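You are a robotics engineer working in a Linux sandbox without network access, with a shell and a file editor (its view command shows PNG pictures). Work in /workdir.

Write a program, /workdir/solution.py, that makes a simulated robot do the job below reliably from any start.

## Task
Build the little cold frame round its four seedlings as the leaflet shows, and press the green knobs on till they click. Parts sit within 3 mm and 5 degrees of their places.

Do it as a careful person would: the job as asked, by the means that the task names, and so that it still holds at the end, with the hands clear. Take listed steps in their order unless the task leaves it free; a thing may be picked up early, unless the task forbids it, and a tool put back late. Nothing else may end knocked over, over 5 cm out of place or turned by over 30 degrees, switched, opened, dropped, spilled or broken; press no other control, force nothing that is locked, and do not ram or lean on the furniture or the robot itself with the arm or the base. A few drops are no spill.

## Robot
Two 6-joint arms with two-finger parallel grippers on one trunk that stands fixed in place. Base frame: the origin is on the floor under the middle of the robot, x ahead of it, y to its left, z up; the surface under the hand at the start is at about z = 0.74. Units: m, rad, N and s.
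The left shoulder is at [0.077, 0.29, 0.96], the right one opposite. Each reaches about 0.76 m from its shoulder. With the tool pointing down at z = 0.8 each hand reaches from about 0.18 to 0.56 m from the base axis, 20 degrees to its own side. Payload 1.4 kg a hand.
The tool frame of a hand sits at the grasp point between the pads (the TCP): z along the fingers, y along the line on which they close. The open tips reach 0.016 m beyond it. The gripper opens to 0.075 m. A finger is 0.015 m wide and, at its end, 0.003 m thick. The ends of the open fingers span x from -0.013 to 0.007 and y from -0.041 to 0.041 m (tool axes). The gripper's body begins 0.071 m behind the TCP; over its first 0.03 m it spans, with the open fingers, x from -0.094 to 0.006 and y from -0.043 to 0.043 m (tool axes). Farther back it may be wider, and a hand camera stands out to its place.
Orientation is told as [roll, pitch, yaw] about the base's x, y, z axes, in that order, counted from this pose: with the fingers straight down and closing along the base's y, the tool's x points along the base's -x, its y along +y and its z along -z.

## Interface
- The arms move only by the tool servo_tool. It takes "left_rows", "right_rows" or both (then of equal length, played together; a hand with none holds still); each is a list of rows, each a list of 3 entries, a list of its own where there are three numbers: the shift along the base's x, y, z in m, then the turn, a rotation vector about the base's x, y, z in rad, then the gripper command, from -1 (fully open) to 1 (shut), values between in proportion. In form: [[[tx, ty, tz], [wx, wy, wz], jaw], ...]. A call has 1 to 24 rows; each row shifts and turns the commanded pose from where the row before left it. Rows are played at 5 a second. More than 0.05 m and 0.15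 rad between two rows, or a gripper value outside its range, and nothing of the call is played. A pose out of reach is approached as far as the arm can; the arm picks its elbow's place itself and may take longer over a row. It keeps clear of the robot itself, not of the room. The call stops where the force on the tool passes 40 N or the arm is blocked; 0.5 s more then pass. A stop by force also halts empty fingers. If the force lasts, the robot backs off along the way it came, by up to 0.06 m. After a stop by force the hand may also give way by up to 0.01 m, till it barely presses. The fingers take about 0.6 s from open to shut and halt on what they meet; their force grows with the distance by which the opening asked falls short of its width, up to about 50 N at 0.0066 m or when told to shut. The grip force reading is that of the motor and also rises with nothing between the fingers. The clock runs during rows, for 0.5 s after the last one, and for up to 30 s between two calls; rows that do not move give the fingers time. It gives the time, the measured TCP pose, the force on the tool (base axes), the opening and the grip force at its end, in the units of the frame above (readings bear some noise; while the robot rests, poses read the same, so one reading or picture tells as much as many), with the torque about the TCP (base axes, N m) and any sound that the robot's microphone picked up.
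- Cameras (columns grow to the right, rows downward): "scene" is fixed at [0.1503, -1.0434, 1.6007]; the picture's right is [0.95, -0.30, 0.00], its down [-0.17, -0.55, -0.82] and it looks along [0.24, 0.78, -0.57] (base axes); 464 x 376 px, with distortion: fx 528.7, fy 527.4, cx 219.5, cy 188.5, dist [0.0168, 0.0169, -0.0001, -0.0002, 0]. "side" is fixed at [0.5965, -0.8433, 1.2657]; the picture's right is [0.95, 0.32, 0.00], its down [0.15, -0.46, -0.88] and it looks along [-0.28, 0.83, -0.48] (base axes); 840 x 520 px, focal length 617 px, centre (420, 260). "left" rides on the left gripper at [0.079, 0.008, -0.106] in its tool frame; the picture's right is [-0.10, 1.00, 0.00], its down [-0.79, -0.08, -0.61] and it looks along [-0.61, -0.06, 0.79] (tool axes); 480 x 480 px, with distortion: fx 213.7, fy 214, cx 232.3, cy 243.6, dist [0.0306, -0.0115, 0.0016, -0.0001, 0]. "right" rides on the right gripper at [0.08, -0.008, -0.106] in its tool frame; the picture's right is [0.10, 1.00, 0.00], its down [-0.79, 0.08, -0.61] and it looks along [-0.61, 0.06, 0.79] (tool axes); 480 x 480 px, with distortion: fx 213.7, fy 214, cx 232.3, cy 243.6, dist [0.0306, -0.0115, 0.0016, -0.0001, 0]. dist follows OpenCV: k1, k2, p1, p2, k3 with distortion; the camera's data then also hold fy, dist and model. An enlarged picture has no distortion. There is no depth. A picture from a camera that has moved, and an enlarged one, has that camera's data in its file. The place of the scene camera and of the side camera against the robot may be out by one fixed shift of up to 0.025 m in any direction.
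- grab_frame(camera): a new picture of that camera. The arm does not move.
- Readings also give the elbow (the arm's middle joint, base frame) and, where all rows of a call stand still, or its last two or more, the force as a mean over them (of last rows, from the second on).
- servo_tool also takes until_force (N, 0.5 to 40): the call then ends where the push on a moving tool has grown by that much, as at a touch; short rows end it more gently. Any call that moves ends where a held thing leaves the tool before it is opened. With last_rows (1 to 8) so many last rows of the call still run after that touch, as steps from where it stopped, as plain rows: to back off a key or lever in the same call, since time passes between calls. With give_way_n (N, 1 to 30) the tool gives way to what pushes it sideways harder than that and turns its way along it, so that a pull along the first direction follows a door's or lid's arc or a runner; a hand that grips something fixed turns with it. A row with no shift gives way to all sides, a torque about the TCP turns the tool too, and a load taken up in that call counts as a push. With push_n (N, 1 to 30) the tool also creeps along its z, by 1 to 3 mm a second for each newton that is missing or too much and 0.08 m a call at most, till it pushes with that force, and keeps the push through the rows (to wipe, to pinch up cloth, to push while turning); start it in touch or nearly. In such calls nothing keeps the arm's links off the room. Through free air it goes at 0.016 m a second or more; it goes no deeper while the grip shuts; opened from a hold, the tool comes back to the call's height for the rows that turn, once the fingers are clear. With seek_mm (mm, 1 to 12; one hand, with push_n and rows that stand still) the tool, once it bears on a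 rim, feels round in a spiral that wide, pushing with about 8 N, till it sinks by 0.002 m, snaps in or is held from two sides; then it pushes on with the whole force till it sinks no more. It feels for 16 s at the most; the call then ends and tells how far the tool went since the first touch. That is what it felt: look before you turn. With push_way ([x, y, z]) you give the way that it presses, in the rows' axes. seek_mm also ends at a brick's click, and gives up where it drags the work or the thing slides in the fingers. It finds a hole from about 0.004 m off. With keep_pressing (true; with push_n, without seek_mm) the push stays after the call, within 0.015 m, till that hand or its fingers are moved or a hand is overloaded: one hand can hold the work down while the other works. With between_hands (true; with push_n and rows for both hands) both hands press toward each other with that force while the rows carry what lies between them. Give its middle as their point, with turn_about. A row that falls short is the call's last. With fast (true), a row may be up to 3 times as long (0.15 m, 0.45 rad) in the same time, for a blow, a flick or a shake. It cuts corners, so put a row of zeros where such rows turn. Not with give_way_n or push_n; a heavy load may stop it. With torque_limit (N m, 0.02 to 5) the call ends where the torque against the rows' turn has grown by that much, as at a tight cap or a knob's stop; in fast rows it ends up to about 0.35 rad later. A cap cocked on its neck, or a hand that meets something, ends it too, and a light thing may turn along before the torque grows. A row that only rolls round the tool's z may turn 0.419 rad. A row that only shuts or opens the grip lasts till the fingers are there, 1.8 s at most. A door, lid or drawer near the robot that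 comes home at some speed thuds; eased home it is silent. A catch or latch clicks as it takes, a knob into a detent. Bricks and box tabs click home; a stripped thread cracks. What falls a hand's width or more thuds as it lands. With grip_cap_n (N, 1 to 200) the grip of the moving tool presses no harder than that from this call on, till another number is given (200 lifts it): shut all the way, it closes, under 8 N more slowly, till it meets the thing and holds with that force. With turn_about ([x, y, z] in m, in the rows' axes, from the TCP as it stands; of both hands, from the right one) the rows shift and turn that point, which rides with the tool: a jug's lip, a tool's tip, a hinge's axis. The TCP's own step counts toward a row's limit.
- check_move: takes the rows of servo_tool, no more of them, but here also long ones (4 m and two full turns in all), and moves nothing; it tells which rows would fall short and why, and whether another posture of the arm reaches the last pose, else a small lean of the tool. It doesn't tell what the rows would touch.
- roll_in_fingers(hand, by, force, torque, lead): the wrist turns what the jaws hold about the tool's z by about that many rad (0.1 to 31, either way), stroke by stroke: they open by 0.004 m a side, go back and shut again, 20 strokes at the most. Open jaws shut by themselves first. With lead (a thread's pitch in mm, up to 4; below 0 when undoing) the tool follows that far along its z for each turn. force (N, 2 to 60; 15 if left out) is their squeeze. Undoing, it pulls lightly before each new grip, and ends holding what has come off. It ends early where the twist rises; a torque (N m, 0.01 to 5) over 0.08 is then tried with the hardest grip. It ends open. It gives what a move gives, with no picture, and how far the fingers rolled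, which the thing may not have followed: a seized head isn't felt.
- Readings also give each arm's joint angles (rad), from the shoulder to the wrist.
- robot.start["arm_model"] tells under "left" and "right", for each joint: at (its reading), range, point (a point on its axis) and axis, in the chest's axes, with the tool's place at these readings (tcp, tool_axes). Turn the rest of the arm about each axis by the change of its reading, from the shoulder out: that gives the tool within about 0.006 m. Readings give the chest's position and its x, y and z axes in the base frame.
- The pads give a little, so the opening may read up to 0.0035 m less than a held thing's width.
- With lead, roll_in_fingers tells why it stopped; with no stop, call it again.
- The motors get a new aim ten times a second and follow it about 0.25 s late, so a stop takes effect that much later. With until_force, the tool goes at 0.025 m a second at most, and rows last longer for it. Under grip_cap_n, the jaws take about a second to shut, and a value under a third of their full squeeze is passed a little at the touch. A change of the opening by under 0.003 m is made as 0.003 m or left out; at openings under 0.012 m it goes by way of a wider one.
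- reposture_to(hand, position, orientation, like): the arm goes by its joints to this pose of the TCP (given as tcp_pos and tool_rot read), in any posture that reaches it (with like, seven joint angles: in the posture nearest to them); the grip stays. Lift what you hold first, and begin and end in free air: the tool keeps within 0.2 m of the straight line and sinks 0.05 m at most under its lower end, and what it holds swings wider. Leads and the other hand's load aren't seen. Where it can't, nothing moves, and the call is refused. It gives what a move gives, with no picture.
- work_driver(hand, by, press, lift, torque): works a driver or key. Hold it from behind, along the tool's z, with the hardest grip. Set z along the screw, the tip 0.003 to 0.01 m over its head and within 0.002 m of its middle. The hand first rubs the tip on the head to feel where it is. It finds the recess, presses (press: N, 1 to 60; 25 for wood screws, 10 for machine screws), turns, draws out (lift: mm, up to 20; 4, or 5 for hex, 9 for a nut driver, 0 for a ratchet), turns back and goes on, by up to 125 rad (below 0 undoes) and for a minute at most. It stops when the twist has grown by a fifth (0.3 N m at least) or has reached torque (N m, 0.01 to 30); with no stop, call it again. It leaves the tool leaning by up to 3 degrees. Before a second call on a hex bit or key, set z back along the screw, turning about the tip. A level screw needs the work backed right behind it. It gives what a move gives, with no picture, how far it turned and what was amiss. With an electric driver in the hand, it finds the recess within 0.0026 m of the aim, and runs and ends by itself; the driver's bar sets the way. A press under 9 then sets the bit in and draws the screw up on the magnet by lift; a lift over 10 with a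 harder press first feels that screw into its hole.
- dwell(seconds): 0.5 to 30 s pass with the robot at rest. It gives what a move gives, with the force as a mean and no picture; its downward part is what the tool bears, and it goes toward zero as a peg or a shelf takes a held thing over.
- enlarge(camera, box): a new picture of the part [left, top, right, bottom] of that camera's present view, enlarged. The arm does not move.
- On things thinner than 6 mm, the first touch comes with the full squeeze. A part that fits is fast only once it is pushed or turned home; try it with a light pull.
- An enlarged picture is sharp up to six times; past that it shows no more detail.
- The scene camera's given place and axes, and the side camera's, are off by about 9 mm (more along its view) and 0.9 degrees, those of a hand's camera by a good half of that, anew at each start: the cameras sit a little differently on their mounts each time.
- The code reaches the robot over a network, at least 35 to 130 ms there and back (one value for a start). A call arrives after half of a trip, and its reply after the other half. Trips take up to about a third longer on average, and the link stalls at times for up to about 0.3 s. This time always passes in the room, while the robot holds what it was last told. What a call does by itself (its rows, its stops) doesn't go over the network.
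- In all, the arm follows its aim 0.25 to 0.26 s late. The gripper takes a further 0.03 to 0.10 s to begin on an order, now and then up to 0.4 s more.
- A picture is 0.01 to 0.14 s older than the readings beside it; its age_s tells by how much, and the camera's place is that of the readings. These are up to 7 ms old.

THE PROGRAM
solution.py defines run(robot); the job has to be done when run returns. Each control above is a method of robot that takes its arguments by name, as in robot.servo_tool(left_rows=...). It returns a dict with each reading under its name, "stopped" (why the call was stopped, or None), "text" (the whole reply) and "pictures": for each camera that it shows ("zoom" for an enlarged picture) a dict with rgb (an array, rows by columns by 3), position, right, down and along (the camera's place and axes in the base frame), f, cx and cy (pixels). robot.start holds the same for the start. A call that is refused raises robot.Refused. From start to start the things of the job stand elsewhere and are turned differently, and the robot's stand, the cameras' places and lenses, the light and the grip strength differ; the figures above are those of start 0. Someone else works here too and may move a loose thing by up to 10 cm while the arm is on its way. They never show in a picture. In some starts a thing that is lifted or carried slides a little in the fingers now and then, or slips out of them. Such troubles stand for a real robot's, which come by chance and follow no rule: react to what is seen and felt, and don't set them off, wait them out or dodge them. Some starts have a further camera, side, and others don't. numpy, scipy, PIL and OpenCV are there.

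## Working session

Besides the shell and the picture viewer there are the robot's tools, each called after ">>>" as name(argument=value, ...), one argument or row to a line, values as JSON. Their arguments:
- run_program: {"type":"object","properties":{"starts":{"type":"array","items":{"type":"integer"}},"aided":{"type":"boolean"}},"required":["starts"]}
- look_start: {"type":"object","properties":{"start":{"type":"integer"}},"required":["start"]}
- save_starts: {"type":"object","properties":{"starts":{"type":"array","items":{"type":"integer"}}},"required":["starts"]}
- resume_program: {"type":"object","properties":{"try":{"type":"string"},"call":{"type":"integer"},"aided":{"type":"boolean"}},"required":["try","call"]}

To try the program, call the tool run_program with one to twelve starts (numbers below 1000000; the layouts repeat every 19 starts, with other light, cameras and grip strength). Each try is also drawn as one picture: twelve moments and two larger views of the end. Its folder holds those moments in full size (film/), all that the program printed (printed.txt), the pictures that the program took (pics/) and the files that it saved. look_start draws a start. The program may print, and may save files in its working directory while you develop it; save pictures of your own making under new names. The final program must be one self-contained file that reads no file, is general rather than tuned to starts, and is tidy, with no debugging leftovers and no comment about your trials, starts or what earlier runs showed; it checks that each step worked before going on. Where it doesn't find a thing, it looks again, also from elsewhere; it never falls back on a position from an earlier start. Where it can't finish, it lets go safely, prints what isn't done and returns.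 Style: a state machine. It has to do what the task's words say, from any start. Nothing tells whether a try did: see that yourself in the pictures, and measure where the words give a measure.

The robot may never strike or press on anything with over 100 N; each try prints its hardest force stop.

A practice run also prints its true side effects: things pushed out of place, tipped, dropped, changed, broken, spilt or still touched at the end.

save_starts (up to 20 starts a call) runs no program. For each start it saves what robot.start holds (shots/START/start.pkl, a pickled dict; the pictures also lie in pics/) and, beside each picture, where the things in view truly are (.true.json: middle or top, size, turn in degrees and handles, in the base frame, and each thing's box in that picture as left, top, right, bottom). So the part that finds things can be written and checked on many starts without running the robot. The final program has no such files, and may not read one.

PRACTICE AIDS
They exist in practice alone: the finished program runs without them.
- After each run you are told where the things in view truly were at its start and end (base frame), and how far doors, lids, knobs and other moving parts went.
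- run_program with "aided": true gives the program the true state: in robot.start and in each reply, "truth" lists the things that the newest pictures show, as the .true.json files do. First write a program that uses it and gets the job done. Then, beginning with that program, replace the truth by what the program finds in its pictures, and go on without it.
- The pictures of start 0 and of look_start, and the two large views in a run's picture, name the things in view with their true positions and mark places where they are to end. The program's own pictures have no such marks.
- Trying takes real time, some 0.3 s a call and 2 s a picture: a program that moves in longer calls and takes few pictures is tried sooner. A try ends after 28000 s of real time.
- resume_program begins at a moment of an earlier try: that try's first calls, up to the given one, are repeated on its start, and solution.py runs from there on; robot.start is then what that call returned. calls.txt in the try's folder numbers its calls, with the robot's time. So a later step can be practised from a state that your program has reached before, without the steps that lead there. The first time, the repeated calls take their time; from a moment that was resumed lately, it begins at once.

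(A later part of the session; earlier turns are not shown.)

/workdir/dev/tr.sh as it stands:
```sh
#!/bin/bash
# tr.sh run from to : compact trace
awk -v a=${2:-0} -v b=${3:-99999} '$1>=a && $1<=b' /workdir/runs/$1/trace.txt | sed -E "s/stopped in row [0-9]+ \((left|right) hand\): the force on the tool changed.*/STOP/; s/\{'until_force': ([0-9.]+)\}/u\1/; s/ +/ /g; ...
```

>>> run_program(
  starts=[89,73,74,75,76,77,78,79,80,81,82,83],
)

```text
start 89: the program ran to its end; ended at 1399 s after 1056 calls; force stops 0; side effects: none; picture: runs/039_start89/film.png
truly, at the start (base frame, m): frame base middle [0.49, 0.07, 0.751], turned -90.0 degrees; potted seedling middle [0.643, 0.119, 0.776], turned -116.0 degrees; potted seedling middle [0.513, -0.332, 0.776], turned 133.0 degrees; potted seedling middle [0.5, -0.095, 0.776], turned 61.0 degrees; potted seedling middle [0.412, -0.395, 0.776], turned 104.0 degrees; corner post middle [0.599, -0.12, 0.814], turned -175.0 degrees; corner post middle [0.604, -0.176, 0.814], turned 95.0 degrees; corner post middle [0.609, -0.232, 0.814], turned -175.0 degrees; corner post middle [0.614, -0.288, 0.814], turned 95.0 degrees; short pane middle [0.544, 0.353, 0.791], turned -82.0 degrees; short pane middle [0.584, 0.359, 0.791], turned -82.0 degrees; long pane middle [0.623, 0.364, 0.791], turned -82.0 degrees; long pane middle [0.663, 0.37, 0.791], turned -82.0 degrees; top frame middle [0.409, 0.366, 0.748], turned -91.0 degrees; frame lid middle [0.359, -0.125, 0.755], turned -82.0 degrees; frame lid middle [0.383, -0.25, 0.755], turned -142.0 degrees
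truly, at the end (base frame, m): frame base middle [0.45, 0.064, 0.751], turned -67.0 degrees; potted seedling middle [0.46, 0.113, 0.788], turned 148.0 degrees; potted seedling middle [0.439, 0.013, 0.788], turned 156.0 degrees; potted seedling middle [0.406, 0.091, 0.788], turned 99.0 degrees; potted seedling middle [0.494, 0.037, 0.788], turned -157.0 degrees; corner post middle [0.473, 0.177, 0.814], turned -157.0 degrees; corner post middle [0.428, -0.049, 0.814], turned 23.0 degrees; corner post middle [0.353, 0.126, 0.814], turned -65.0 degrees; corner post middle [0.547, 0.002, 0.814], turned 112.0 degrees; short pane middle [0.488, -0.023, 0.807], turned 23.0 degrees; short pane middle [0.413, 0.152, 0.807], turned 23.0 degrees; long pane middle [0.51, 0.09, 0.807], turned -67.0 degrees; long pane middle [0.391, 0.038, 0.807], turned -67.0 degrees; top frame middle [0.45, 0.064, 0.862], turned -67.0 degrees; frame lid middle [0.431, 0.105, 0.88], turned -67.0 degrees; frame lid middle [0.467, 0.023, 0.88], turned -67.0 degrees
done {'pot': 4, 'post': 4, 'short pane': 2, 'long pane': 2, 'frame': 1, 'knob': 4, 'lid': 2} real 2902 cpu 386

start 73: the program ran to its end; ended at 1221 s after 946 calls; force stops 0; side effects: none; picture: runs/039_start73/film.png
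truly, at the start (base frame, m): frame base middle [0.429, 0.036, 0.751], turned -177.0 degrees; potted seedling middle [0.402, -0.134, 0.776], turned -78.0 degrees; potted seedling middle [0.371, -0.323, 0.776], turned -18.0 degrees; potted seedling middle [0.369, -0.226, 0.776], turned 72.0 degrees; potted seedling middle [0.259, -0.411, 0.776], turned 162.0 degrees; corner post middle [0.514, -0.116, 0.814], turned 179.0 degrees; corner post middle [0.513, -0.172, 0.814], turned 89.0 degrees; corner post middle [0.512, -0.228, 0.814], turned 179.0 degrees; corner post middle [0.511, -0.284, 0.814], turned 89.0 degrees; short pane middle [0.432, 0.255, 0.791], turned -92.0 degrees; short pane middle [0.472, 0.254, 0.791], turned -92.0 degrees; long pane middle [0.511, 0.252, 0.791], turned -92.0 degrees; long pane middle [0.551, 0.251, 0.791], turned -92.0 degrees; top frame middle [0.309, 0.309, 0.748], turned -88.0 degrees; frame lid middle [0.268, -0.123, 0.755], turned 84.0 degrees; frame lid middle [0.268, -0.228, 0.755], turned -96.0 degrees
truly, at the end (base frame, m): frame base middle [0.429, 0.036, 0.751], turned -177.0 degrees; potted seedling middle [0.387, 0.003, 0.788], turned -15.0 degrees; potted seedling middle [0.385, 0.064, 0.788], turned 106.0 degrees; potted seedling middle [0.472, 0.007, 0.788], turned 72.0 degrees; potted seedling middle [0.47, 0.069, 0.788], turned -45.0 degrees; corner post middle [0.52, 0.106, 0.814], turned -177.0 degrees; corner post middle [0.338, -0.034, 0.814], turned 3.0 degrees; corner post middle [0.33, 0.095, 0.814], turned -87.0 degrees; corner post middle [0.527, -0.023, 0.814], turned 93.0 degrees; short pane middle [0.524, 0.041, 0.807], turned -87.0 degrees; short pane middle [0.334, 0.031, 0.807], turned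 -87.0 degrees; long pane middle [0.432, -0.029, 0.807], turned 3.0 degrees; long pane middle [0.426, 0.1, 0.807], turned 3.0 degrees; top frame middle [0.429, 0.036, 0.862], turned -177.0 degrees; frame lid middle [0.473, 0.039, 0.88], turned 3.0 degrees; frame lid middle [0.385, 0.034, 0.88], turned 3.0 degrees
748 insert trouble: the knob is not where it should be
759 verify trouble: the knob is not where it should be
done {'pot': 4, 'post': 4, 'short pane': 2, 'long pane': 2, 'frame': 1, 'knob': 4, 'lid': 2} real 2473 cpu 327

start 74: the program ran to its end; ended at 1608 s after 1207 calls; force stops 0; side effects: none; picture: runs/039_start74/film.png
truly, at the start (base frame, m): frame base middle [0.489, 0.064, 0.751], turned -89.0 degrees; potted seedling middle [0.554, -0.385, 0.776], turned -47.0 degrees; potted seedling middle [0.461, -0.32, 0.776], turned -139.0 degrees; potted seedling middle [0.665, 0.059, 0.776], turned -13.0 degrees; potted seedling middle [0.37, -0.325, 0.776], turned -151.0 degrees; corner post middle [0.599, -0.104, 0.814], turned -172.0 degrees; corner post middle [0.607, -0.159, 0.814], turned 98.0 degrees; corner post middle [0.614, -0.215, 0.814], turned -172.0 degrees; corner post middle [0.622, -0.27, 0.814], turned 98.0 degrees; short pane middle [0.524, 0.274, 0.791], turned -73.0 degrees; short pane middle [0.562, 0.285, 0.791], turned -73.0 degrees; long pane middle [0.601, 0.297, 0.791], turned -73.0 degrees; long pane middle [0.639, 0.308, 0.791], turned -73.0 degrees; top frame middle [0.382, 0.368, 0.748], turned -95.0 degrees; frame lid middle [0.413, -0.125, 0.755], turned -77.0 degrees; frame lid middle [0.361, -0.227, 0.755], turned -94.0 degrees
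truly, at the end (base frame, m): frame base middle [0.469, 0.065, 0.751], turned -81.0 degrees; potted seedling middle [0.446, 0.019, 0.788], turned -9.0 degrees; potted seedling middle [0.434, 0.103, 0.788], turned 133.0 degrees; potted seedling middle [0.492, 0.111, 0.788], turned -79.0 degrees; potted seedling middle [0.506, 0.027, 0.788], turned -173.0 degrees; corner post middle [0.519, 0.169, 0.814], turned -171.0 degrees; corner post middle [0.42, -0.039, 0.814], turned 9.0 degrees; corner post middle [0.391, 0.149, 0.814], turned -81.0 degrees; corner post middle [0.549, -0.019, 0.814], turned 99.0 degrees; short pane middle [0.485, -0.029, 0.807], turned 9.0 degrees; short pane middle [0.455, 0.159, 0.807], turned 9.0 degrees; long pane middle [0.405, 0.055, 0.807], turned -81.0 degrees; long pane middle [0.534, 0.075, 0.807], turned -81.0 degrees; top frame middle [0.47, 0.065, 0.862], turned -81.0 degrees; frame lid middle [0.476, 0.021, 0.88], turned -81.0 degrees; frame lid middle [0.463, 0.11, 0.88], turned -81.0 degrees
139 insert trouble: the pot is not where it should be
150 verify trouble: the pot is not where it should be
953 insert trouble: the knob does not go in
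done {'pot': 4, 'post': 4, 'short pane': 2, 'long pane': 2, 'frame': 1, 'knob': 4, 'lid': 2} real 3267 cpu 499

start 75: the program ran to its end; ended at 1454 s after 1040 calls; force stops 0; side effects: none; picture: runs/039_start75/film.png
truly, at the start (base frame, m): frame base middle [0.443, 0.17, 0.751], turned -75.0 degrees; potted seedling middle [0.689, -0.199, 0.776], turned -45.0 degrees; potted seedling middle [0.427, -0.125, 0.776], turned -27.0 degrees; potted seedling middle [0.561, -0.296, 0.776], turned -134.0 degrees; potted seedling middle [0.339, -0.232, 0.776], turned 58.0 degrees; corner post middle [0.534, -0.02, 0.814], turned 175.0 degrees; corner post middle [0.529, -0.076, 0.814], turned 85.0 degrees; corner post middle [0.524, -0.132, 0.814], turned 175.0 degrees; corner post middle [0.52, -0.187, 0.814], turned 85.0 degrees; short pane middle [0.466, 0.423, 0.791], turned -83.0 degrees; short pane middle [0.505, 0.428, 0.791], turned -83.0 degrees; long pane middle [0.545, 0.432, 0.791], turned -83.0 degrees; long pane middle [0.585, 0.437, 0.791], turned -83.0 degrees; top frame middle [0.33, 0.438, 0.748], turned -91.0 degrees; frame lid middle [0.453, -0.293, 0.755], turned 1.0 degrees; frame lid middle [0.312, -0.101, 0.755], turned -158.0 degrees
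truly, at the end (base frame, m): frame base middle [0.442, 0.17, 0.751], turned -76.0 degrees; potted seedling middle [0.481, 0.136, 0.788], turned 14.0 degrees; potted seedling middle [0.402, 0.203, 0.788], turned 17.0 degrees; potted seedling middle [0.423, 0.123, 0.788], turned -90.0 degrees; potted seedling middle [0.462, 0.217, 0.788], turned 132.0 degrees; corner post middle [0.528, 0.092, 0.814], turned 104.0 degrees; corner post middle [0.401, 0.062, 0.814], turned 14.0 degrees; corner post middle [0.356, 0.246, 0.814], turned -75.0 degrees; corner post middle [0.483, 0.277, 0.814], turned -166.0 degrees; short pane middle [0.465, 0.077, 0.807], turned -166.0 degrees; short pane middle [0.42, 0.262, 0.807], turned -167.0 degrees; long pane middle [0.379, 0.154, 0.807], turned 104.0 degrees; long pane middle [0.505, 0.184, 0.807], turned 104.0 degrees; top frame middle [0.443, 0.169, 0.862], turned -76.0 degrees; frame lid middle [0.454, 0.127, 0.88], turned 104.0 degrees; frame lid middle [0.431, 0.213, 0.88], turned -76.0 degrees
68 grasp trouble: the knob is not where it should be
831 press trouble: the knob does not click
done {'pot': 4, 'post': 4, 'short pane': 2, 'long pane': 2, 'frame': 1, 'knob': 4, 'lid': 2} real 2985 cpu 401

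start 76: the program ran to its end; ended at 1150 s after 830 calls; force stops 0; side effects: none; picture: runs/039_start76/film.png
truly, at the start (base frame, m): frame base middle [0.434, 0.069, 0.751], turned -81.0 degrees; potted seedling middle [0.565, -0.408, 0.776], turned 4.0 degrees; potted seedling middle [0.555, -0.266, 0.776], turned 143.0 degrees; potted seedling middle [0.723, -0.251, 0.776], turned -22.0 degrees; potted seedling middle [0.365, -0.383, 0.776], turned 34.0 degrees; corner post middle [0.425, -0.125, 0.814], turned -166.0 degrees; corner post middle [0.438, -0.179, 0.814], turned 104.0 degrees; corner post middle [0.452, -0.234, 0.814], turned -166.0 degrees; corner post middle [0.466, -0.288, 0.814], turned 104.0 degrees; short pane middle [0.516, 0.361, 0.791], turned -91.0 degrees; short pane middle [0.556, 0.36, 0.791], turned -91.0 degrees; long pane middle [0.596, 0.36, 0.791], turned -91.0 degrees; long pane middle [0.636, 0.359, 0.791], turned -91.0 degrees; top frame middle [0.354, 0.36, 0.748], turned -88.0 degrees; frame lid middle [0.301, -0.135, 0.755], turned -85.0 degrees; frame lid middle [0.317, -0.232, 0.755], turned -85.0 degrees
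truly, at the end (base frame, m): frame base middle [0.434, 0.069, 0.751], turned -81.0 degrees; potted seedling middle [0.457, 0.114, 0.788], turned 43.0 degrees; potted seedling middle [0.472, 0.033, 0.788], turned -102.0 degrees; potted seedling middle [0.412, 0.023, 0.788], turned 33.0 degrees; potted seedling middle [0.398, 0.104, 0.788], turned 44.0 degrees; corner post middle [0.483, 0.173, 0.814], turned -170.0 degrees; corner post middle [0.386, -0.036, 0.814], turned 10.0 degrees; corner post middle [0.355, 0.152, 0.814], turned -81.0 degrees; corner post middle [0.514, -0.014, 0.814], turned 99.0 degrees; short pane middle [0.45, -0.025, 0.807], turned -170.0 degrees; short pane middle [0.42, 0.162, 0.807], turned -170.0 degrees; long pane middle [0.371, 0.058, 0.807], turned 99.0 degrees; long pane middle [0.499, 0.079, 0.807], turned 100.0 degrees; top frame middle [0.434, 0.069, 0.862], turned -81.0 degrees; frame lid middle [0.426, 0.113, 0.88], turned -81.0 degrees; frame lid middle [0.441, 0.024, 0.88], turned -81.0 degrees
done {'pot': 4, 'post': 4, 'short pane': 2, 'long pane': 2, 'frame': 1, 'knob': 4, 'lid': 2} real 2573 cpu 349

start 77: the program ran to its end; ended at 1214 s after 967 calls; force stops 0; side effects: none; picture: runs/039_start77/film.png
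truly, at the start (base frame, m): frame base middle [0.456, 0.121, 0.751], turned -91.0 degrees; potted seedling middle [0.489, -0.288, 0.776], turned -95.0 degrees; potted seedling middle [0.687, -0.217, 0.776], turned -49.0 degrees; potted seedling middle [0.296, -0.261, 0.776], turned -7.0 degrees; potted seedling middle [0.393, -0.256, 0.776], turned -18.0 degrees; corner post middle [0.512, -0.052, 0.814], turned -173.0 degrees; corner post middle [0.519, -0.107, 0.814], turned 97.0 degrees; corner post middle [0.526, -0.163, 0.814], turned -173.0 degrees; corner post middle [0.532, -0.218, 0.814], turned 97.0 degrees; short pane middle [0.473, 0.392, 0.791], turned -98.0 degrees; short pane middle [0.512, 0.386, 0.791], turned -98.0 degrees; long pane middle [0.552, 0.381, 0.791], turned -98.0 degrees; long pane middle [0.592, 0.375, 0.791], turned -98.0 degrees; top frame middle [0.329, 0.396, 0.748], turned -80.0 degrees; frame lid middle [0.34, -0.062, 0.755], turned -86.0 degrees; frame lid middle [0.28, -0.159, 0.755], turned 92.0 degrees
truly, at the end (base frame, m): frame base middle [0.457, 0.121, 0.751], turned -91.0 degrees; potted seedling middle [0.487, 0.079, 0.788], turned -51.0 degrees; potted seedling middle [0.427, 0.164, 0.788], turned -95.0 degrees; potted seedling middle [0.488, 0.162, 0.788], turned 37.0 degrees; potted seedling middle [0.427, 0.079, 0.788], turned 72.0 degrees; corner post middle [0.522, 0.215, 0.814], turned 179.0 degrees; corner post middle [0.391, 0.026, 0.814], turned -1.0 degrees; corner post middle [0.393, 0.216, 0.814], turned -91.0 degrees; corner post middle [0.52, 0.025, 0.814], turned 89.0 degrees; short pane middle [0.455, 0.025, 0.807], turned 179.0 degrees; short pane middle [0.458, 0.215, 0.807], turned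 179.0 degrees; long pane middle [0.392, 0.121, 0.807], turned 89.0 degrees; long pane middle [0.522, 0.119, 0.807], turned 89.0 degrees; top frame middle [0.457, 0.121, 0.862], turned -91.0 degrees; frame lid middle [0.456, 0.166, 0.88], turned -91.0 degrees; frame lid middle [0.456, 0.076, 0.88], turned 89.0 degrees
done {'pot': 4, 'post': 4, 'short pane': 2, 'long pane': 2, 'frame': 1, 'knob': 4, 'lid': 2} real 2662 cpu 354

start 78: the program ran to its end; ended at 1256 s after 932 calls; force stops 0; side effects: none; picture: runs/039_start78/film.png
truly, at the start (base frame, m): frame base middle [0.355, 0.015, 0.751], turned -91.0 degrees; potted seedling middle [0.616, -0.165, 0.776], turned 34.0 degrees; potted seedling middle [0.415, -0.152, 0.776], turned 13.0 degrees; potted seedling middle [0.361, -0.423, 0.776], turned 114.0 degrees; potted seedling middle [0.385, -0.286, 0.776], turned -63.0 degrees; corner post middle [0.496, -0.118, 0.814], turned 179.0 degrees; corner post middle [0.495, -0.174, 0.814], turned 89.0 degrees; corner post middle [0.494, -0.23, 0.814], turned 179.0 degrees; corner post middle [0.494, -0.286, 0.814], turned 89.0 degrees; short pane middle [0.426, 0.301, 0.791], turned -73.0 degrees; short pane middle [0.465, 0.312, 0.791], turned -73.0 degrees; long pane middle [0.503, 0.324, 0.791], turned -73.0 degrees; long pane middle [0.541, 0.335, 0.791], turned -73.0 degrees; top frame middle [0.275, 0.298, 0.748], turned -89.0 degrees; frame lid middle [0.277, -0.185, 0.755], turned -91.0 degrees; frame lid middle [0.283, -0.312, 0.755], turned -97.0 degrees
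truly, at the end (base frame, m): frame base middle [0.355, 0.014, 0.751], turned -91.0 degrees; potted seedling middle [0.385, -0.027, 0.788], turned 63.0 degrees; potted seedling middle [0.325, -0.026, 0.788], turned 58.0 degrees; potted seedling middle [0.324, 0.058, 0.788], turned -126.0 degrees; potted seedling middle [0.386, 0.055, 0.788], turned -64.0 degrees; corner post middle [0.421, 0.109, 0.814], turned 179.0 degrees; corner post middle [0.289, -0.08, 0.814], turned -1.0 degrees; corner post middle [0.291, 0.111, 0.814], turned -91.0 degrees; corner post middle [0.419, -0.082, 0.814], turned 89.0 degrees; short pane middle [0.354, -0.081, 0.807], turned -1.0 degrees; short pane middle [0.356, 0.109, 0.807], turned -1.0 degrees; long pane middle [0.42, 0.013, 0.807], turned -91.0 degrees; long pane middle [0.29, 0.015, 0.807], turned -91.0 degrees; top frame middle [0.354, 0.014, 0.862], turned -91.0 degrees; frame lid middle [0.354, 0.058, 0.88], turned -91.0 degrees; frame lid middle [0.354, -0.03, 0.88], turned -91.0 degrees
done {'pot': 4, 'post': 4, 'short pane': 2, 'long pane': 2, 'frame': 1, 'knob': 4, 'lid': 2} real 2883 cpu 443

start 79: the program ran to its end; ended at 1339 s after 963 calls; force stops 0; side effects: none; picture: runs/039_start79/film.png
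truly, at the start (base frame, m): frame base middle [0.429, 0.229, 0.751], turned 87.0 degrees; potted seedling middle [0.393, -0.159, 0.776], turned 50.0 degrees; potted seedling middle [0.294, -0.194, 0.776], turned -172.0 degrees; potted seedling middle [0.263, 0.199, 0.776], turned 179.0 degrees; potted seedling middle [0.41, -0.248, 0.776], turned 82.0 degrees; corner post middle [0.521, 0.061, 0.814], turned -178.0 degrees; corner post middle [0.522, 0.005, 0.814], turned 92.0 degrees; corner post middle [0.524, -0.051, 0.814], turned -178.0 degrees; corner post middle [0.526, -0.107, 0.814], turned 92.0 degrees; short pane middle [0.449, 0.51, 0.791], turned -79.0 degrees; short pane middle [0.488, 0.518, 0.791], turned -79.0 degrees; long pane middle [0.527, 0.526, 0.791], turned -79.0 degrees; long pane middle [0.566, 0.533, 0.791], turned -79.0 degrees; top frame middle [0.317, 0.506, 0.748], turned -91.0 degrees; frame lid middle [0.272, 0.036, 0.755], turned -87.0 degrees; frame lid middle [0.338, -0.065, 0.755], turned -95.0 degrees
truly, at the end (base frame, m): frame base middle [0.429, 0.229, 0.751], turned 87.0 degrees; potted seedling middle [0.455, 0.184, 0.788], turned 91.0 degrees; potted seedling middle [0.462, 0.268, 0.788], turned -116.0 degrees; potted seedling middle [0.402, 0.274, 0.788], turned -81.0 degrees; potted seedling middle [0.397, 0.189, 0.788], turned 153.0 degrees; corner post middle [0.369, 0.327, 0.814], turned -93.0 degrees; corner post middle [0.499, 0.32, 0.814], turned 177.0 degrees; corner post middle [0.488, 0.13, 0.814], turned 87.0 degrees; corner post middle [0.359, 0.137, 0.814], turned -3.0 degrees; short pane middle [0.424, 0.133, 0.807], turned 177.0 degrees; short pane middle [0.435, 0.323, 0.807], turned 177.0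 degrees; long pane middle [0.494, 0.226, 0.807], turned 87.0 degrees; long pane middle [0.364, 0.232, 0.807], turned 86.0 degrees; top frame middle [0.429, 0.229, 0.862], turned -93.0 degrees; frame lid middle [0.427, 0.185, 0.88], turned -93.0 degrees; frame lid middle [0.431, 0.273, 0.88], turned -93.0 degrees
done {'pot': 4, 'post': 4, 'short pane': 2, 'long pane': 2, 'frame': 1, 'knob': 4, 'lid': 2} real 2693 cpu 362

start 80: the program ran to its end; ended at 1371 s after 1026 calls; force stops 0; side effects: none; picture: runs/039_start80/film.png
truly, at the start (base frame, m): frame base middle [0.495, -0.064, 0.751], turned 170.0 degrees; potted seedling middle [0.29, -0.175, 0.776], turned 77.0 degrees; potted seedling middle [0.412, -0.44, 0.776], turned 84.0 degrees; potted seedling middle [0.589, -0.512, 0.776], turned 102.0 degrees; potted seedling middle [0.471, -0.286, 0.776], turned -92.0 degrees; corner post middle [0.54, -0.211, 0.814], turned 180.0 degrees; corner post middle [0.54, -0.267, 0.814], turned 90.0 degrees; corner post middle [0.54, -0.323, 0.814], turned 180.0 degrees; corner post middle [0.54, -0.379, 0.814], turned 90.0 degrees; short pane middle [0.492, 0.261, 0.791], turned -87.0 degrees; short pane middle [0.532, 0.263, 0.791], turned -87.0 degrees; long pane middle [0.572, 0.265, 0.791], turned -87.0 degrees; long pane middle [0.612, 0.267, 0.791], turned -87.0 degrees; top frame middle [0.374, 0.246, 0.748], turned -89.0 degrees; frame lid middle [0.363, -0.278, 0.755], turned -64.0 degrees; frame lid middle [0.315, -0.446, 0.755], turned -8.0 degrees
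truly, at the end (base frame, m): frame base middle [0.463, -0.049, 0.751], turned 169.0 degrees; potted seedling middle [0.498, -0.087, 0.788], turned 7.0 degrees; potted seedling middle [0.508, -0.027, 0.788], turned 73.0 degrees; potted seedling middle [0.415, -0.072, 0.788], turned 168.0 degrees; potted seedling middle [0.428, -0.01, 0.788], turned -57.0 degrees; corner post middle [0.568, -0.002, 0.814], turned 170.0 degrees; corner post middle [0.358, -0.095, 0.814], turned -11.0 degrees; corner post middle [0.381, 0.033, 0.814], turned -101.0 degrees; corner post middle [0.544, -0.13, 0.814], turned 80.0 degrees; short pane middle [0.556, -0.066, 0.807], turned -100.0 degrees; short pane middle [0.369, -0.031, 0.807], turned -100.0 degrees; long pane middle [0.451, -0.113, 0.807], turned -11.0 degrees; long pane middle [0.475, 0.016, 0.807], turned -11.0 degrees; top frame middle [0.463, -0.048, 0.862], turned 169.0 degrees; frame lid middle [0.419, -0.04, 0.88], turned -11.0 degrees; frame lid middle [0.506, -0.056, 0.88], turned -10.0 degrees
58 survey trouble: a knob is not to be seen
done {'pot': 4, 'post': 4, 'short pane': 2, 'long pane': 2, 'frame': 1, 'knob': 4, 'lid': 2} real 2981 cpu 458

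start 81: the program ran to its end; ended at 1218 s after 911 calls; force stops 0; side effects: none; picture: runs/039_start81/film.png
truly, at the start (base frame, m): frame base middle [0.44, -0.03, 0.751], turned -90.0 degrees; potted seedling middle [0.284, -0.124, 0.776], turned -68.0 degrees; potted seedling middle [0.322, -0.463, 0.776], turned 125.0 degrees; potted seedling middle [0.575, -0.082, 0.776], turned -176.0 degrees; potted seedling middle [0.563, -0.484, 0.776], turned 11.0 degrees; corner post middle [0.549, -0.187, 0.814], turned 177.0 degrees; corner post middle [0.546, -0.243, 0.814], turned 87.0 degrees; corner post middle [0.543, -0.299, 0.814], turned 177.0 degrees; corner post middle [0.54, -0.355, 0.814], turned 87.0 degrees; short pane middle [0.491, 0.2, 0.791], turned -54.0 degrees; short pane middle [0.523, 0.223, 0.791], turned -54.0 degrees; long pane middle [0.555, 0.247, 0.791], turned -54.0 degrees; long pane middle [0.588, 0.27, 0.791], turned -54.0 degrees; top frame middle [0.325, 0.225, 0.748], turned -90.0 degrees; frame lid middle [0.314, -0.225, 0.755], turned -119.0 degrees; frame lid middle [0.441, -0.247, 0.755], turned 173.0 degrees
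truly, at the end (base frame, m): frame base middle [0.44, -0.03, 0.751], turned -90.0 degrees; potted seedling middle [0.47, -0.073, 0.788], turned -143.0 degrees; potted seedling middle [0.47, 0.012, 0.788], turned 141.0 degrees; potted seedling middle [0.411, 0.012, 0.788], turned -177.0 degrees; potted seedling middle [0.411, -0.071, 0.788], turned 56.0 degrees; corner post middle [0.375, 0.065, 0.814], turned -90.0 degrees; corner post middle [0.375, -0.125, 0.814], turned 0.0 degrees; corner post middle [0.505, 0.065, 0.814], turned -178.0 degrees; corner post middle [0.505, -0.125, 0.814], turned 90.0 degrees; short pane middle [0.44, -0.125, 0.807], turned 0.0 degrees; short pane middle [0.441, 0.065, 0.807], turned 0.0 degrees; long pane middle [0.506, -0.031, 0.807], turned -90.0 degrees; long pane middle [0.375, -0.031, 0.807], turned -90.0 degrees; top frame middle [0.44, -0.03, 0.862], turned -90.0 degrees; frame lid middle [0.44, 0.013, 0.88], turned -90.0 degrees; frame lid middle [0.439, -0.075, 0.88], turned -90.0 degrees
done {'pot': 4, 'post': 4, 'short pane': 2, 'long pane': 2, 'frame': 1, 'knob': 4, 'lid': 2} real 2843 cpu 412

start 82: the program ran to its end; ended at 1205 s after 819 calls; force stops 0; side effects: none; picture: runs/039_start82/film.png
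truly, at the start (base frame, m): frame base middle [0.388, -0.001, 0.751], turned 0.0 degrees; potted seedling middle [0.213, -0.123, 0.776], turned -90.0 degrees; potted seedling middle [0.268, -0.198, 0.776], turned -28.0 degrees; potted seedling middle [0.337, -0.159, 0.776], turned 89.0 degrees; potted seedling middle [0.377, -0.404, 0.776], turned -131.0 degrees; corner post middle [0.502, -0.158, 0.814], turned -167.0 degrees; corner post middle [0.514, -0.213, 0.814], turned 103.0 degrees; corner post middle [0.527, -0.267, 0.814], turned -167.0 degrees; corner post middle [0.539, -0.322, 0.814], turned 103.0 degrees; short pane middle [0.436, 0.29, 0.791], turned -101.0 degrees; short pane middle [0.476, 0.283, 0.791], turned -101.0 degrees; long pane middle [0.515, 0.275, 0.791], turned -101.0 degrees; long pane middle [0.554, 0.268, 0.791], turned -101.0 degrees; top frame middle [0.275, 0.28, 0.748], turned -90.0 degrees; frame lid middle [0.226, -0.394, 0.755], turned -163.0 degrees; frame lid middle [0.386, -0.261, 0.755], turned -67.0 degrees
truly, at the end (base frame, m): frame base middle [0.388, -0.001, 0.751], turned 0.0 degrees; potted seedling middle [0.43, 0.029, 0.788], turned 120.0 degrees; potted seedling middle [0.43, -0.032, 0.788], turned -73.0 degrees; potted seedling middle [0.346, 0.028, 0.788], turned 44.0 degrees; potted seedling middle [0.346, -0.031, 0.788], turned -71.0 degrees; corner post middle [0.293, 0.064, 0.814], turned -90.0 degrees; corner post middle [0.483, 0.064, 0.814], turned 180.0 degrees; corner post middle [0.293, -0.066, 0.814], turned 0.0 degrees; corner post middle [0.483, -0.066, 0.814], turned 90.0 degrees; short pane middle [0.483, 0.0, 0.807], turned 91.0 degrees; short pane middle [0.293, -0.001, 0.807],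 turned 90.0 degrees; long pane middle [0.389, -0.066, 0.807], turned -180.0 degrees; long pane middle [0.388, 0.064, 0.807], turned -180.0 degrees; top frame middle [0.388, -0.001, 0.862], turned 180.0 degrees; frame lid middle [0.432, -0.001, 0.88], turned 0.0 degrees; frame lid middle [0.343, -0.001, 0.88], turned 1.0 degrees
done {'pot': 4, 'post': 4, 'short pane': 2, 'long pane': 2, 'frame': 1, 'knob': 4, 'lid': 2} real 2692 cpu 391

start 83: the program ran to its end; ended at 945 s after 760 calls; force stops 0; side effects: none; picture: runs/039_start83/film.png
truly, at the start (base frame, m): frame base middle [0.357, 0.051, 0.751], turned -84.0 degrees; potted seedling middle [0.224, -0.137, 0.776], turned 93.0 degrees; potted seedling middle [0.662, -0.294, 0.776], turned -33.0 degrees; potted seedling middle [0.393, -0.26, 0.776], turned -38.0 degrees; potted seedling middle [0.35, -0.405, 0.776], turned 34.0 degrees; corner post middle [0.502, -0.137, 0.814], turned 177.0 degrees; corner post middle [0.499, -0.193, 0.814], turned 87.0 degrees; corner post middle [0.496, -0.249, 0.814], turned 177.0 degrees; corner post middle [0.494, -0.305, 0.814], turned 87.0 degrees; short pane middle [0.434, 0.313, 0.791], turned -95.0 degrees; short pane middle [0.474, 0.31, 0.791], turned -95.0 degrees; long pane middle [0.514, 0.306, 0.791], turned -95.0 degrees; long pane middle [0.554, 0.303, 0.791], turned -95.0 degrees; top frame middle [0.298, 0.351, 0.748], turned -96.0 degrees; frame lid middle [0.363, -0.15, 0.755], turned -53.0 degrees; frame lid middle [0.261, -0.294, 0.755], turned -109.0 degrees
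truly, at the end (base frame, m): frame base middle [0.357, 0.051, 0.751], turned -84.0 degrees; potted seedling middle [0.382, 0.094, 0.788], turned 158.0 degrees; potted seedling middle [0.392, 0.013, 0.788], turned 49.0 degrees; potted seedling middle [0.332, 0.005, 0.788], turned -62.0 degrees; potted seedling middle [0.323, 0.089, 0.788], turned 10.0 degrees; corner post middle [0.432, -0.037, 0.814], turned 96.0 degrees; corner post middle [0.303, -0.051, 0.814], turned 6.0 degrees; corner post middle [0.283, 0.139, 0.814], turned -84.0 degrees; corner post middle [0.412, 0.152, 0.814], turned -174.0 degrees; short pane middle [0.368, -0.044, 0.807], turned -174.0 degrees; short pane middle [0.348, 0.145, 0.807], turned -174.0 degrees; long pane middle [0.422, 0.057, 0.807], turned 96.0 degrees; long pane middle [0.293, 0.044, 0.807], turned 96.0 degrees; top frame middle [0.357, 0.051, 0.862], turned -84.0 degrees; frame lid middle [0.362, 0.007, 0.88], turned -84.0 degrees; frame lid middle [0.353, 0.095, 0.88], turned -84.0 degrees
done {'pot': 4, 'post': 4, 'short pane': 2, 'long pane': 2, 'frame': 1, 'knob': 4, 'lid': 2} real 1997 cpu 249
```

```bash
cd /workdir; ls runs/039_start75; for r in runs/039_*; do echo $r snaps $(grep -c "'snap'\|snap" $r/trace.txt) other: $(grep -o "('heard', '[a-z, ]*')" $r/trace.txt | sort | uniq -c | tr '\n' ' ') jumps $(grep JUMP $r/trace.txt | grep -vc "find_again\|examine"); done; W=170 bash dev/tr.sh 039_start75 800 900 | grep -v "rows u10" | cut -c1-150 | head -70
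```

```text
cal.pkl
calls.txt
film
film.png
fits
glides.txt
pics
printed.txt
snaps
solution.py
trace.txt
runs/039_start73 snaps 4 other: 4 ('heard', 'snap') jumps 0
runs/039_start74 snaps 4 other: 4 ('heard', 'snap') jumps 2
runs/039_start75 snaps 4 other: 4 ('heard', 'snap') jumps 2
runs/039_start76 snaps 4 other: 4 ('heard', 'snap') jumps 1
runs/039_start77 snaps 4 other: 4 ('heard', 'snap') jumps 0
runs/039_start78 snaps 4 other: 4 ('heard', 'snap') jumps 1
runs/039_start79 snaps 4 other: 4 ('heard', 'snap') jumps 0
runs/039_start80 snaps 4 other: 4 ('heard', 'snap') jumps 0
runs/039_start81 snaps 4 other: 4 ('heard', 'snap') jumps 1
runs/039_start82 snaps 4 other: 4 ('heard', 'snap') jumps 0
runs/039_start83 snaps 4 other: 4 ('heard', 'snap') jumps 0
runs/039_start89 snaps 4 other: 4 ('heard', 'snap') jumps 0
800 fit 221 sight knob [0.63] hand 1.3/0.2 knob 0.6/0.0
801 l 1 rows {'grip_cap_n': 200} at [584.5, 256.4, 761.8] F [1.0, 0.6, 2.3] w 19.9 g 58.0 
802 STATE carry
803 fit 222 carry knob [0.71] knob 1.2/1.2
806 STATE insert
808 fit 223 measure knob [0.61 0.76 0.79 0.75 0. 0.15 0.68 0. 0.73] frame 0.5/0.0 hand 0.7/0.4 hand 0.7/0.4 knob 0.8/2.2
808 off [-1.17 1.04 35.61] [-1.69 -2.12 -0.37] miss 1.6
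814 fit 224 measure knob [0.56 0.78 0.79 0.77 0. 0.13 0.7 0. 0.74] frame 0.1/0.1 hand 0.7/0.3 hand 0.2/0.1 knob 0.3/1.3
814 off [ 0.42 -0.85 14.75] [-0.66 -1.12 -0.12] miss 1.0
815 l 1 rows u8 at [405.4, 63.0, 901.1] F [-0.8, 0.4, 3.7] w 19.9 g 58.3 
816 l 1 rows u8 at [411.4, 60.3, 897.6] F [-1.2, 1.1, 1.1] w 19.9 g 57.7 STOP
818 fit 225 measure knob [0.44 0.7 0.86 0.53 0. 0.13 0.69 0. 0.66] frame 1.6/0.7 hand 1.5/0.6 hand 0.9/0.2 knob 0.6/0.7
818 JUMP 226 measure knob [0.67 0.64 0.86 0.59 0. 0.1 0.65 0. 0.64] 5.7/22.5 [411.22 58.47 875.4 ] [ 0.27 -0.18 0.94]
818 off [ 0.82 -0.99 4.91] [10.77 16.25 -0.56] miss 1.3
818 STATE press
819 l 5 rows {} at [407.9, 61.4, 896.7] F [-0.1, -0.3, 4.7] w 19.9 g 58.2 
820 l 4 rows {} at [406.5, 62.6, 896.2] F [-1.2, 0.5, 7.5] w 19.9 g 57.8 
821 l 4 rows {} at [405.5, 62.7, 895.1] F [-0.5, -0.1, 16.8] w 19.9 g 58.1 
822 l 3 rows {} at [406.0, 63.8, 894.0] F [0.7, 0.7, 19.5] w 19.9 g 58.1 
823 l 4 rows {} at [404.2, 63.5, 891.8] F [-0.7, 0.7, 20.9] w 19.9 g 57.9 
824 l 4 rows {} at [403.4, 65.2, 887.6] F [-1.3, 0.1, 24.8] w 19.9 g 57.3 
825 l 3 rows {} at [403.5, 64.6, 885.8] F [-1.8, 1.6, 27.1] w 19.9 g 58.0 
826 l 4 rows {} at [402.9, 65.8, 881.9] F [-1.3, 0.2, 27.9] w 19.9 g 57.9 
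827 l 4 rows {} at [403.9, 63.1, 880.5] F [-1.8, 1.2, 35.0] w 19.9 g 58.2 
828 l 3 rows {} at [404.7, 63.8, 880.5] F [-0.3, 0.8, 35.0] w 19.9 g 58.0 
829 l 5 rows {} at [404.5, 64.1, 885.0] F [-0.9, 0.0, 22.5] w 19.9 g 58.1 
830 l 5 rows {} at [405.3, 64.3, 889.6] F [0.4, -0.5, 13.2] w 19.9 g 58.1 
831 l 5 rows {} at [402.8, 64.9, 892.4] F [0.7, 0.4, 2.5] w 19.9 g 57.8 
831 TROUBLE the knob does not click
831 STATE recover
832 l 1 rows {} at [402.6, 65.0, 892.4] F [1.6, 0.3, 3.7] w 19.9 g 58.2 
833 STATE carry
834 fit 227 carry knob [0.62] knob 5.0/9.9
835 STATE insert
836 fit 228 measure knob [0.75] knob 1.1/1.2
836 off [-0.83 -0.43 75.08] [-0.58 -1.25 -0.46] miss 0.9
841 fit 229 measure knob [0.58] knob 0.9/1.0
841 off [ 0.94 -1.73 1.39] [ 0.41 1.09 -0.1 ] miss 2.0
846 fit 230 measure knob [0.59] knob 0.7/0.7
846 off [0.25 0.33 3.64] [-0.32 -0.77 -0.1 ] miss 0.4
847 l 1 rows u8 at [562.1, 333.8, 755.2] F [0.4, -0.2, 0.8] w 19.9 g 58.3 
848 fit 231 measure knob [0.64] knob 0.8/0.8
848 off [ 0.69 -0.12 -0.74] [-0.3 0.1 -0.07] miss 0.7
848 STATE release
849 l 1 rows {} at [562.7, 333.3, 754.8] F [-1.0, 0.2, 0.4] w 28.0 g 0.0 
850 STATE verify
851 fit 232 measure knob [0.79] hand 1.5/0.1 knob 1.4/0.7
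851 off [ 0.74 -0.32 -1.12] [0.22 0.68 0. ] miss 0.8
851 STATE choose
851 STATE survey
878 JUMP 233 find_again base [0.49] 2.3/0.9 [444.51 168.04 762. ] [0. 0. 1.]
878 JUMP 234 find_again post rack [0.64] 1.9/0.0 [ 528. -105.3 740.09] [0. 0. 1.]
878 JUMP 235 find_again pane rack [0.75] 1.2/0.0 [531.14 428.13 739.39] [0. 0. 1.]
878 STATE choose
878 STATE grasp left knob [570.74 329.68 738.88] to [406. 60. 870.] tilt 20
880 fit 236 sight knob [0.67] hand 2.8/0.5 knob 2.9/0.3
881 l 4 rows u12 at [563.2, 335.5, 758.5] F [-3.3, -0.9, 0.2] w 38.1 g 0.0 
882 fit 237 sight knob [0.48] hand 1.2/0.1 knob 1.0/0.0
883 l 1 rows u12 at [564.3, 336.6, 761.0] F [-2.9, -1.1, -0.1] w 38.1 g 0.1 
884 l 1 rows u12 at [564.2, 336.1, 761.0] F [-3.0, 0.4, 0.8] w 38.1 g 0.0 
885 l 1 rows u12 at [562.9, 336.0, 761.0] F [-3.7, -0.2, 0.6] w 38.1 g 0.0 
886 fit 238 sight knob [0.51] hand 0.9/0.3 knob 0.7/0.0
887 l 1 rows {'grip_cap_n': 200} at [562.1, 335.4, 760.0] F [3.0, 1.1, 3.2] w 19.9 g 58.6 
888 STATE carry
889 fit 239 carry knob [0.63] knob 1.7/1.2
891 STATE insert
893 fit 240 measure knob [0.7 0.24 0.27 0.26 0. 0.05 0.62 0. 0.3 ] frame 3.8/0.6 hand 4.3/0.6 hand 4.2/0.5 knob 0.7/1.6
893 off [-0.89 -7.82 34.36] [ 0.58 2.06 -0.19] miss 7.9
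898 fit 241 measure knob [0.72 0.19 0.45 0.6 0.23 0.1 0.62 0. 0.21] frame 4.0/0.6 hand 4.7/2.3 hand 1.2/1.4 knob 0.1/0.5
898 off [ 4.95 0.49 11.66] [2.21 0.39 1.12] miss 5.0
```

```bash
cd /workdir; cat > dev/tq.sh <<'EOF'
#!/bin/bash
W=220 bash /workdir/dev/tr.sh $1 $2 $3 | grep -v "rows u10" | awk '/ off /{sub(/^[0-9]+ /,"",$0); printf " %s",$0; next}{printf "\n%s",$0}' | sed -E 's/ measure / m /; s/0\.([0-9])/.\1/g' | cut -c1-${C:-200}; echo
EOF
bash dev/tq.sh 039_start75 891 960 | head -24; bash dev/tq.sh 039_start74 900 1060 | grep -v "rows {}"
```

```text
891 STATE insert
893 fit 240 m knob [.7 .24 .27 .26 0. .05 .62 0. .3 ] frame 3.8/.6 hand 4.3/.6 hand 4.2/.5 knob .7/1.6 off [-.89 -7.82 34.36] [ .58 2.06 -.19] miss 7.9
898 fit 241 m knob [.72 .19 .45 .6 .23 .1 .62 0. .21] frame 4.0/.6 hand 4.7/2.3 hand 1.2/1.4 knob .1/.5 off [ 4.95 .49 11.66] [2.21 .39 1.12] miss 5.0
903 fit 242 m knob [.54 .27 .47 .4 .42 .03 .56 0. .32] frame 4.4/.4 hand 4.0/.4 hand 5.0/1.6 knob .3/.8 off [ 1.1 -5.55 14.54] [-2.58 -1.79 .77] miss 5.7
908 fit 243 m knob [.59 .63 .5 .47 .49 0. .55 0. .43] frame .6/.0 hand 3.1/.7 hand 7.7/1.5 knob 1.0/.3 off [-.25 .27 16.87] [.35 0. .55] miss .4
913 fit 244 m knob [.59 .6 .54 .41 .22 0. .58 0. .42] frame 1.4/.0 hand 3.7/.8 hand 1.4/.1 knob .1/.9 off [-3.24 3.62 14.25] [-.67 -.04 -.87] miss 4.9
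918 fit 245 m knob [.57 .63 .54 .37 .21 0. .59 0. .43] frame .2/.1 hand 1.8/.6 hand .1/.1 knob .7/.6 off [ 2.33 -.54 14.12] [ .13 -1.08 .34] miss 2.4
924 fit 246 m knob [.55 .64 .52 .38 .22 0. .65 0. .4 ] frame .7/.1 hand 1.6/.7 hand .5/.1 knob .2/.4 off [-.35 -1.78 15.93] [ .05 -.69 .18] miss 1.8
929 fit 247 m knob [.6 .65 .55 .4 .21 0. .64 0. .4 ] frame .4/.0 hand 1.2/.5 hand .4/.0 knob .1/.4 off [-.28 -.04 14.79] [-.4 -.08 -.17] miss .3
930 l 1 rows u8 at [402.3, 7.4, 901.1] F [-1.2, .0, 3.0] w 19.9 g 57.9 STOP
932 fit 248 m knob [.59 .36 .49 .57 .17 0. .6 0. .42] frame 6.4/.1 hand 3.7/.9 hand .8/1.3 knob 1.1/.4 off [2.61 4.67 9.58] [-2.43 -1.19 -1.31] miss 5.4
935 fit 249 m knob [.54 .39 .49 .57 .42 0. .55 0. .45] frame 1.2/.4 hand 2.2/.3 hand 2.5/.7 knob .8/.4 off [ 2.9 4.6 13.58] [-2.02 -.94 -1.3 ] miss 5.4
939 fit 250 m knob [.64 .39 .49 .53 .38 0. .66 0. .42] frame .8/.3 hand 2.3/.2 hand 1.0/.1 knob 1.0/1.2 off [-.2 1.12 15.91] [.39 1.2 .36] miss 1.1
945 fit 251 m knob [.54 .35 .6 .65 .21 0. .66 0. .41] frame 2.9/.5 hand 5.1/.6 hand 4.3/1.6 knob .6/.9 off [ 1.1 -.63 15.92] [-.46 -1.13 .02] miss 1.3
951 fit 252 m knob [.55 .37 .74 .67 0. 0. .65 0. .4 ] frame 2.3/.1 hand 2.8/.5 hand 2.4/1.0 knob .5/.2 off [-.96 .15 14. ] [ .12 .5 -.03] miss 1.0
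952 l 1 rows u8 at [399.1, 65.1, 897.3] F [.0, .4, 1.3] w 19.9 g 58.0 
953 l 1 rows u8 at [40.4, 64.3, 892.2] F [-1.4, .6, 1.8] w 19.9 g 57.7 STOP
955 fit 253 m knob [.73 .38 .72 .76 0. .08 .62 0. .6 ] frame 1.8/.1 hand 2.3/.6 hand 5.2/.8 knob 1.2/.2 off [ .75 -.99 .27] [-.29 -.04 -.02] miss 1.2
955 STATE press
956 l 3 rows {} at [40.8, 64.5, 891.8] F [-.3, .9, 3.1] w 19.9 g 57.8 
957 l 3 rows {} at [401.9, 64.6, 89.7] F [-2.8, 1.1, 11.1] w 19.9 g 58.0 
958 l 3 rows {} at [401.8, 65.4, 889.8] F [-2.3, .5, 14.2] w 19.9 g 58.1 
959 l 3 rows {} at [401.3, 66.0, 888.7] F [-1.4, -.2, 21.5] w 19.9 g 57.7 [('heard', 'snap')]

904 fit 249 m knob [.6 .77 .59 0. 0. .16] frame .4/.0 hand .6/.1 hand 1.6/.1 knob 1.1/.7 off [-.79 .22 16.9 ] [-.32 .35 -.03] miss .8
910 fit 250 m knob [.52 .77 .61 0. 0. .21] frame .2/.0 hand .5/.1 hand 1.1/.3 knob 1.6/.5 off [ 1.73 2.2 12.86] [-.22 -.45 .15] miss 2.8
916 fit 251 m knob [.6 .77 .65 0. 0. 0. ] frame .5/.0 hand .6/.1 hand 2.3/.2 knob 2.4/2.8 off [-4.1 1.02 14.99] [-1.88 2.01 .23] miss 4.2
917 r 1 rows u8 at [543.6, -18.5, 901.5] F [-.1, -.7, .7] w 2.1 g 51.3 
919 fit 252 m knob [.63 .82 .7 0. 0. .15] frame .5/.1 hand .4/.0 hand 2.2/.3 knob 3.2/3.8 off [-6.98 -1.18 11.3 ] [-3.87 4.64 .12] miss 7.1
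922 fit 253 m knob [.63 .81 .68 0. 0. .2 ] frame .1/.1 hand .3/.0 hand 3.1/.3 knob .3/1.3
922 JUMP 254 m knob [.61 .83 .69 0. 0. .2 ] 3.6/4.4 [547.31 -16.49 883.19] [.04 .04 1. ] off [-4.54 .62 12.03] [-2.2 2.37 .23] miss 4.6
928 fit 255 m knob [.63 .76 .58 0. 0. .22] frame .1/.1 hand .7/.1 hand 1.8/.2 knob .5/1.2 off [-1.16 -1.87 12.63] [ .61 -.81 .1 ] miss 2.2
929 r 1 rows u8 at [547.5, -21.5, 901.0] F [.1, .1, .9] w 2.1 g 5.9 
930 r 1 rows u8 at [554.4, -17.6, 90.0] F [-2.7, -1.8, 5.1] w 2.1 g 5.5 
932 fit 256 m knob [.59 .77 .63 0. 0. .19] frame 5.2/.5 hand 3.9/1.5 hand 2.1/1.7 knob .6/1.6 off [4. 1.2 9.85] [ 4.27 -6.04 -.52] miss 4.2
935 fit 257 m knob [.56 .76 .62 0. 0. .18] frame 1.5/.0 hand 1.5/.6 hand 1.7/1.0 knob .1/.3 off [ 3.13 .83 1.01] [ 3.95 -4.54 -.66] miss 3.2
941 fit 258 m knob [.62 .81 .75 0. 0. .19] frame 3.0/.3 hand 2.9/.8 hand 1.4/.4 knob 2.7/3.4 off [ 2.92 -.63 11.37] [-3.25 3.11 .07] miss 3.0
945 fit 259 m knob [.66 .82 .76 0. 0. .21] frame .1/.0 hand .4/.1 hand 1.1/.3 knob .2/.7 off [ 1.31 1.62 13.83] [-.9 .42 .38] miss 2.1
946 r 1 rows u8 at [552.0, -16.5, 901.3] F [-.2, .7, 1.6] w 2.1 g 51.4 
947 r 1 rows u8 at [559.0, -13.2, 90.8] F [-.8, -.9, 5.7] w 2.1 g 51.1 
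949 fit 260 m knob [.67 .74 .57 0. 0. .2 ] frame 5.8/.6 hand 3.6/1.3 hand 3.6/1.9 knob .9/1.1 off [ 3.96 2.61 11.09] [ .3 -3.27 -.03] miss 4.7
953 fit 261 m knob [.64 .75 .5 0. 0. .22] frame 1.0/.0 hand 1.5/.7 hand 2.4/1.3 knob .3/2.1
953 JUMP 262 m knob [.69 .74 .59 0. 0. .22] 4.6/4.7 [565.09 -8.17 882.3 ] [-.07 -.04 1. ] off [ 7.37 5.33 11.12] [ 2.36 -4.05 -.04] miss 9.1
953 TROUBLE the knob does not go in
953 STATE recover
955 STATE carry
956 fit 263 carry knob [.56] knob 2.3/1.0
957 STATE insert
958 fit 264 m knob [.76] knob 2.0/.6 off [ 2.48 -.15 71.81] [-.06 -.31 -.59] miss 2.5
961 fit 265 m knob [.73] knob .2/1.0 off [.07 .53 3.62] [ .8 -.51 .02] miss .5
962 r 1 rows u8 at [335.6, 69.0, 762.6] F [-.3, -.9, 2.5] w 2.1 g 51.4 
963 fit 266 m knob [.68] knob .3/.5 off [ 1.19 1.63 -.62] [ .9 -.23 -.13] miss 2.0
963 STATE release
965 STATE verify
966 fit 267 m knob [.74] hand 1.8/.1 knob 1.8/.2 off [ 1.01 .8 -1.22] [ .17 .11 -0. ] miss 1.3
966 STATE choose
966 STATE survey
994 JUMP 268 find_again base [.51] .5/.0 [472.11 67.88 762.29] [ 0. -0. 1.]
994 JUMP 269 find_again post rack [.78] .5/.4 [ 613.19 -185.87 738.67] [0. 0. 1.]
994 JUMP 270 find_again pane rack [.77] 2.6/.1 [587.4 293.29 739.96] [0. 0. 1.]
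994 STATE choose
994 STATE grasp left knob [342.77 69.22 738.54] to [557. -14. 871.] tilt 40
996 fit 271 sight knob [.68] hand 1.2/.3 knob 1.7/.1
997 l 4 rows u12 at [337.3, 67.6, 758.4] F [-.3, -.3, .5] w 38.1 g .0 
998 l 1 rows u12 at [337.1, 67.8, 758.2] F [.4, .4, .7] w 38.1 g .0 
999 fit 272 sight knob [.56] hand 1.9/.2 knob .8/.0
1000 l 1 rows u12 at [339.3, 64.9, 759.8] F [-.1, -.1, -.1] w 38.1 g .1 
1001 l 1 rows u12 at [338.3, 66.5, 758.9] F [1.1, -.1, .4] w 38.1 g .1 
1002 l 1 rows u12 at [337.9, 66.0, 758.9] F [.1, -.2, -1.1] w 38.1 g .0 
1003 fit 273 sight knob [.55] hand 2.3/.2 knob .6/.0
1004 l 1 rows {'grip_cap_n': 200} at [337.2, 66.4, 759.0] F [.1, .4, .4] w 2.1 g 51.6 
1005 STATE carry
1006 fit 274 carry knob [.67] knob 1.3/.7
1008 STATE insert
1010 fit 275 m knob [.6 .78 .64 .33 0. .18] frame 4.5/.4 hand 2.9/.2 hand 2.3/.3 knob 1.2/.7 off [ 4.38 5.79 41.14] [-.81 -.16 1.24] miss 7.3
1016 fit 276 m knob [.6 .78 .67 .28 0. .15] frame .9/.2 hand .8/.3 hand .6/.2 knob .6/.4 off [-.77 -.14 9.62] [ .51 .59 -.46] miss .8
1021 fit 277 m knob [.53 .8 .71 .31 0. .22] frame .7/.2 hand .7/.3 hand .2/.2 knob .9/.8 off [ .24 -.77 14.75] [.16 .48 .01] miss .8
1022 l 1 rows u8 at [549.5, -13.4, 894.3] F [.9, -.3, .1] w 2.1 g 5.9 
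1023 l 1 rows u8 at [55.0, -13.9, 888.5] F [.0, .7, 1.7] w 2.1 g 51.0 
1025 fit 278 m knob [.58 .77 .68 .31 0. .2 ] frame .1/.0 hand 1.3/.2 hand .5/.1 knob 2.0/1.4 off [ 1.53 -1.85 .81] [-.66 -.94 -.08] miss 2.4
1025 STATE press
1029 STATE release
1031 STATE verify
1033 fit 279 m knob [.47 .79 .65 .31 0. .21] frame .2/.0 hand 1.5/.4 hand 1.1/.3 knob .5/1.0 off [ .09 -.33 -.31] [-.93 -.24 -0. ] miss .3
1033 STATE choose
1033 STATE grasp left knob [313.56 113.01 740. ] to [394. 150. 871.] tilt 0
1035 fit 280 sight knob [.82] hand .9/.5 knob 3.6/.3
1036 l 4 rows u12 at [313.7, 111.2, 761.0] F [.4, .2, .2] w 38.1 g .0 
1037 l 1 rows u12 at [312.7, 112.2, 76.2] F [1.0, -.4, .3] w 38.1 g .1 
1038 l 1 rows u12 at [312.3, 112.0, 759.1] F [.1, -.7, -.3] w 38.1 g .1 
1039 l 1 rows u12 at [312.6, 111.7, 76.4] F [-.8, 1.2, .1] w 38.1 g .0 
1040 fit 281 sight knob [.53] hand .5/.2 knob .2/.0
1041 l 1 rows {'grip_cap_n': 200} at [314.2, 111.1, 761.4] F [-1.6, 1.5, .3] w 2.1 g 51.8 
1042 STATE carry
1043 fit 282 carry knob [.66] knob 1.2/.9
1046 STATE insert
1048 fit 283 m knob [.6 .83 0. .74 0. .55 0. ] frame .8/.6 hand 1.0/.4 hand .6/.5 knob .8/2.2 off [-.96 -1.43 35.19] [-.01 2.39 -.17] miss 1.7
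1054 fit 284 m knob [.57 .81 0. .79 0. .61 0. ] frame .2/.1 hand .8/.3 hand .3/.0 knob .6/1.1 off [-.11 .96 15.51] [.22 1. .11] miss 1.0
1055 l 1 rows u8 at [391.0, 148.5, 894.8] F [.6, -.6, -.2] w 2.1 g 5.7 
1056 l 1 rows u8 at [391.7, 147.9, 888.1] F [.7, .3, 6.0] w 2.1 g 5.5 
1058 fit 285 m knob [.66 .77 0. .76 0. .58 0. ] frame .8/.1 hand 1.5/.7 hand 1.2/.2 knob .5/1.5 off [ 1.21 .48 -.7 ] [-1.84 .91 -.14] miss 1.3
1058 STATE press
```

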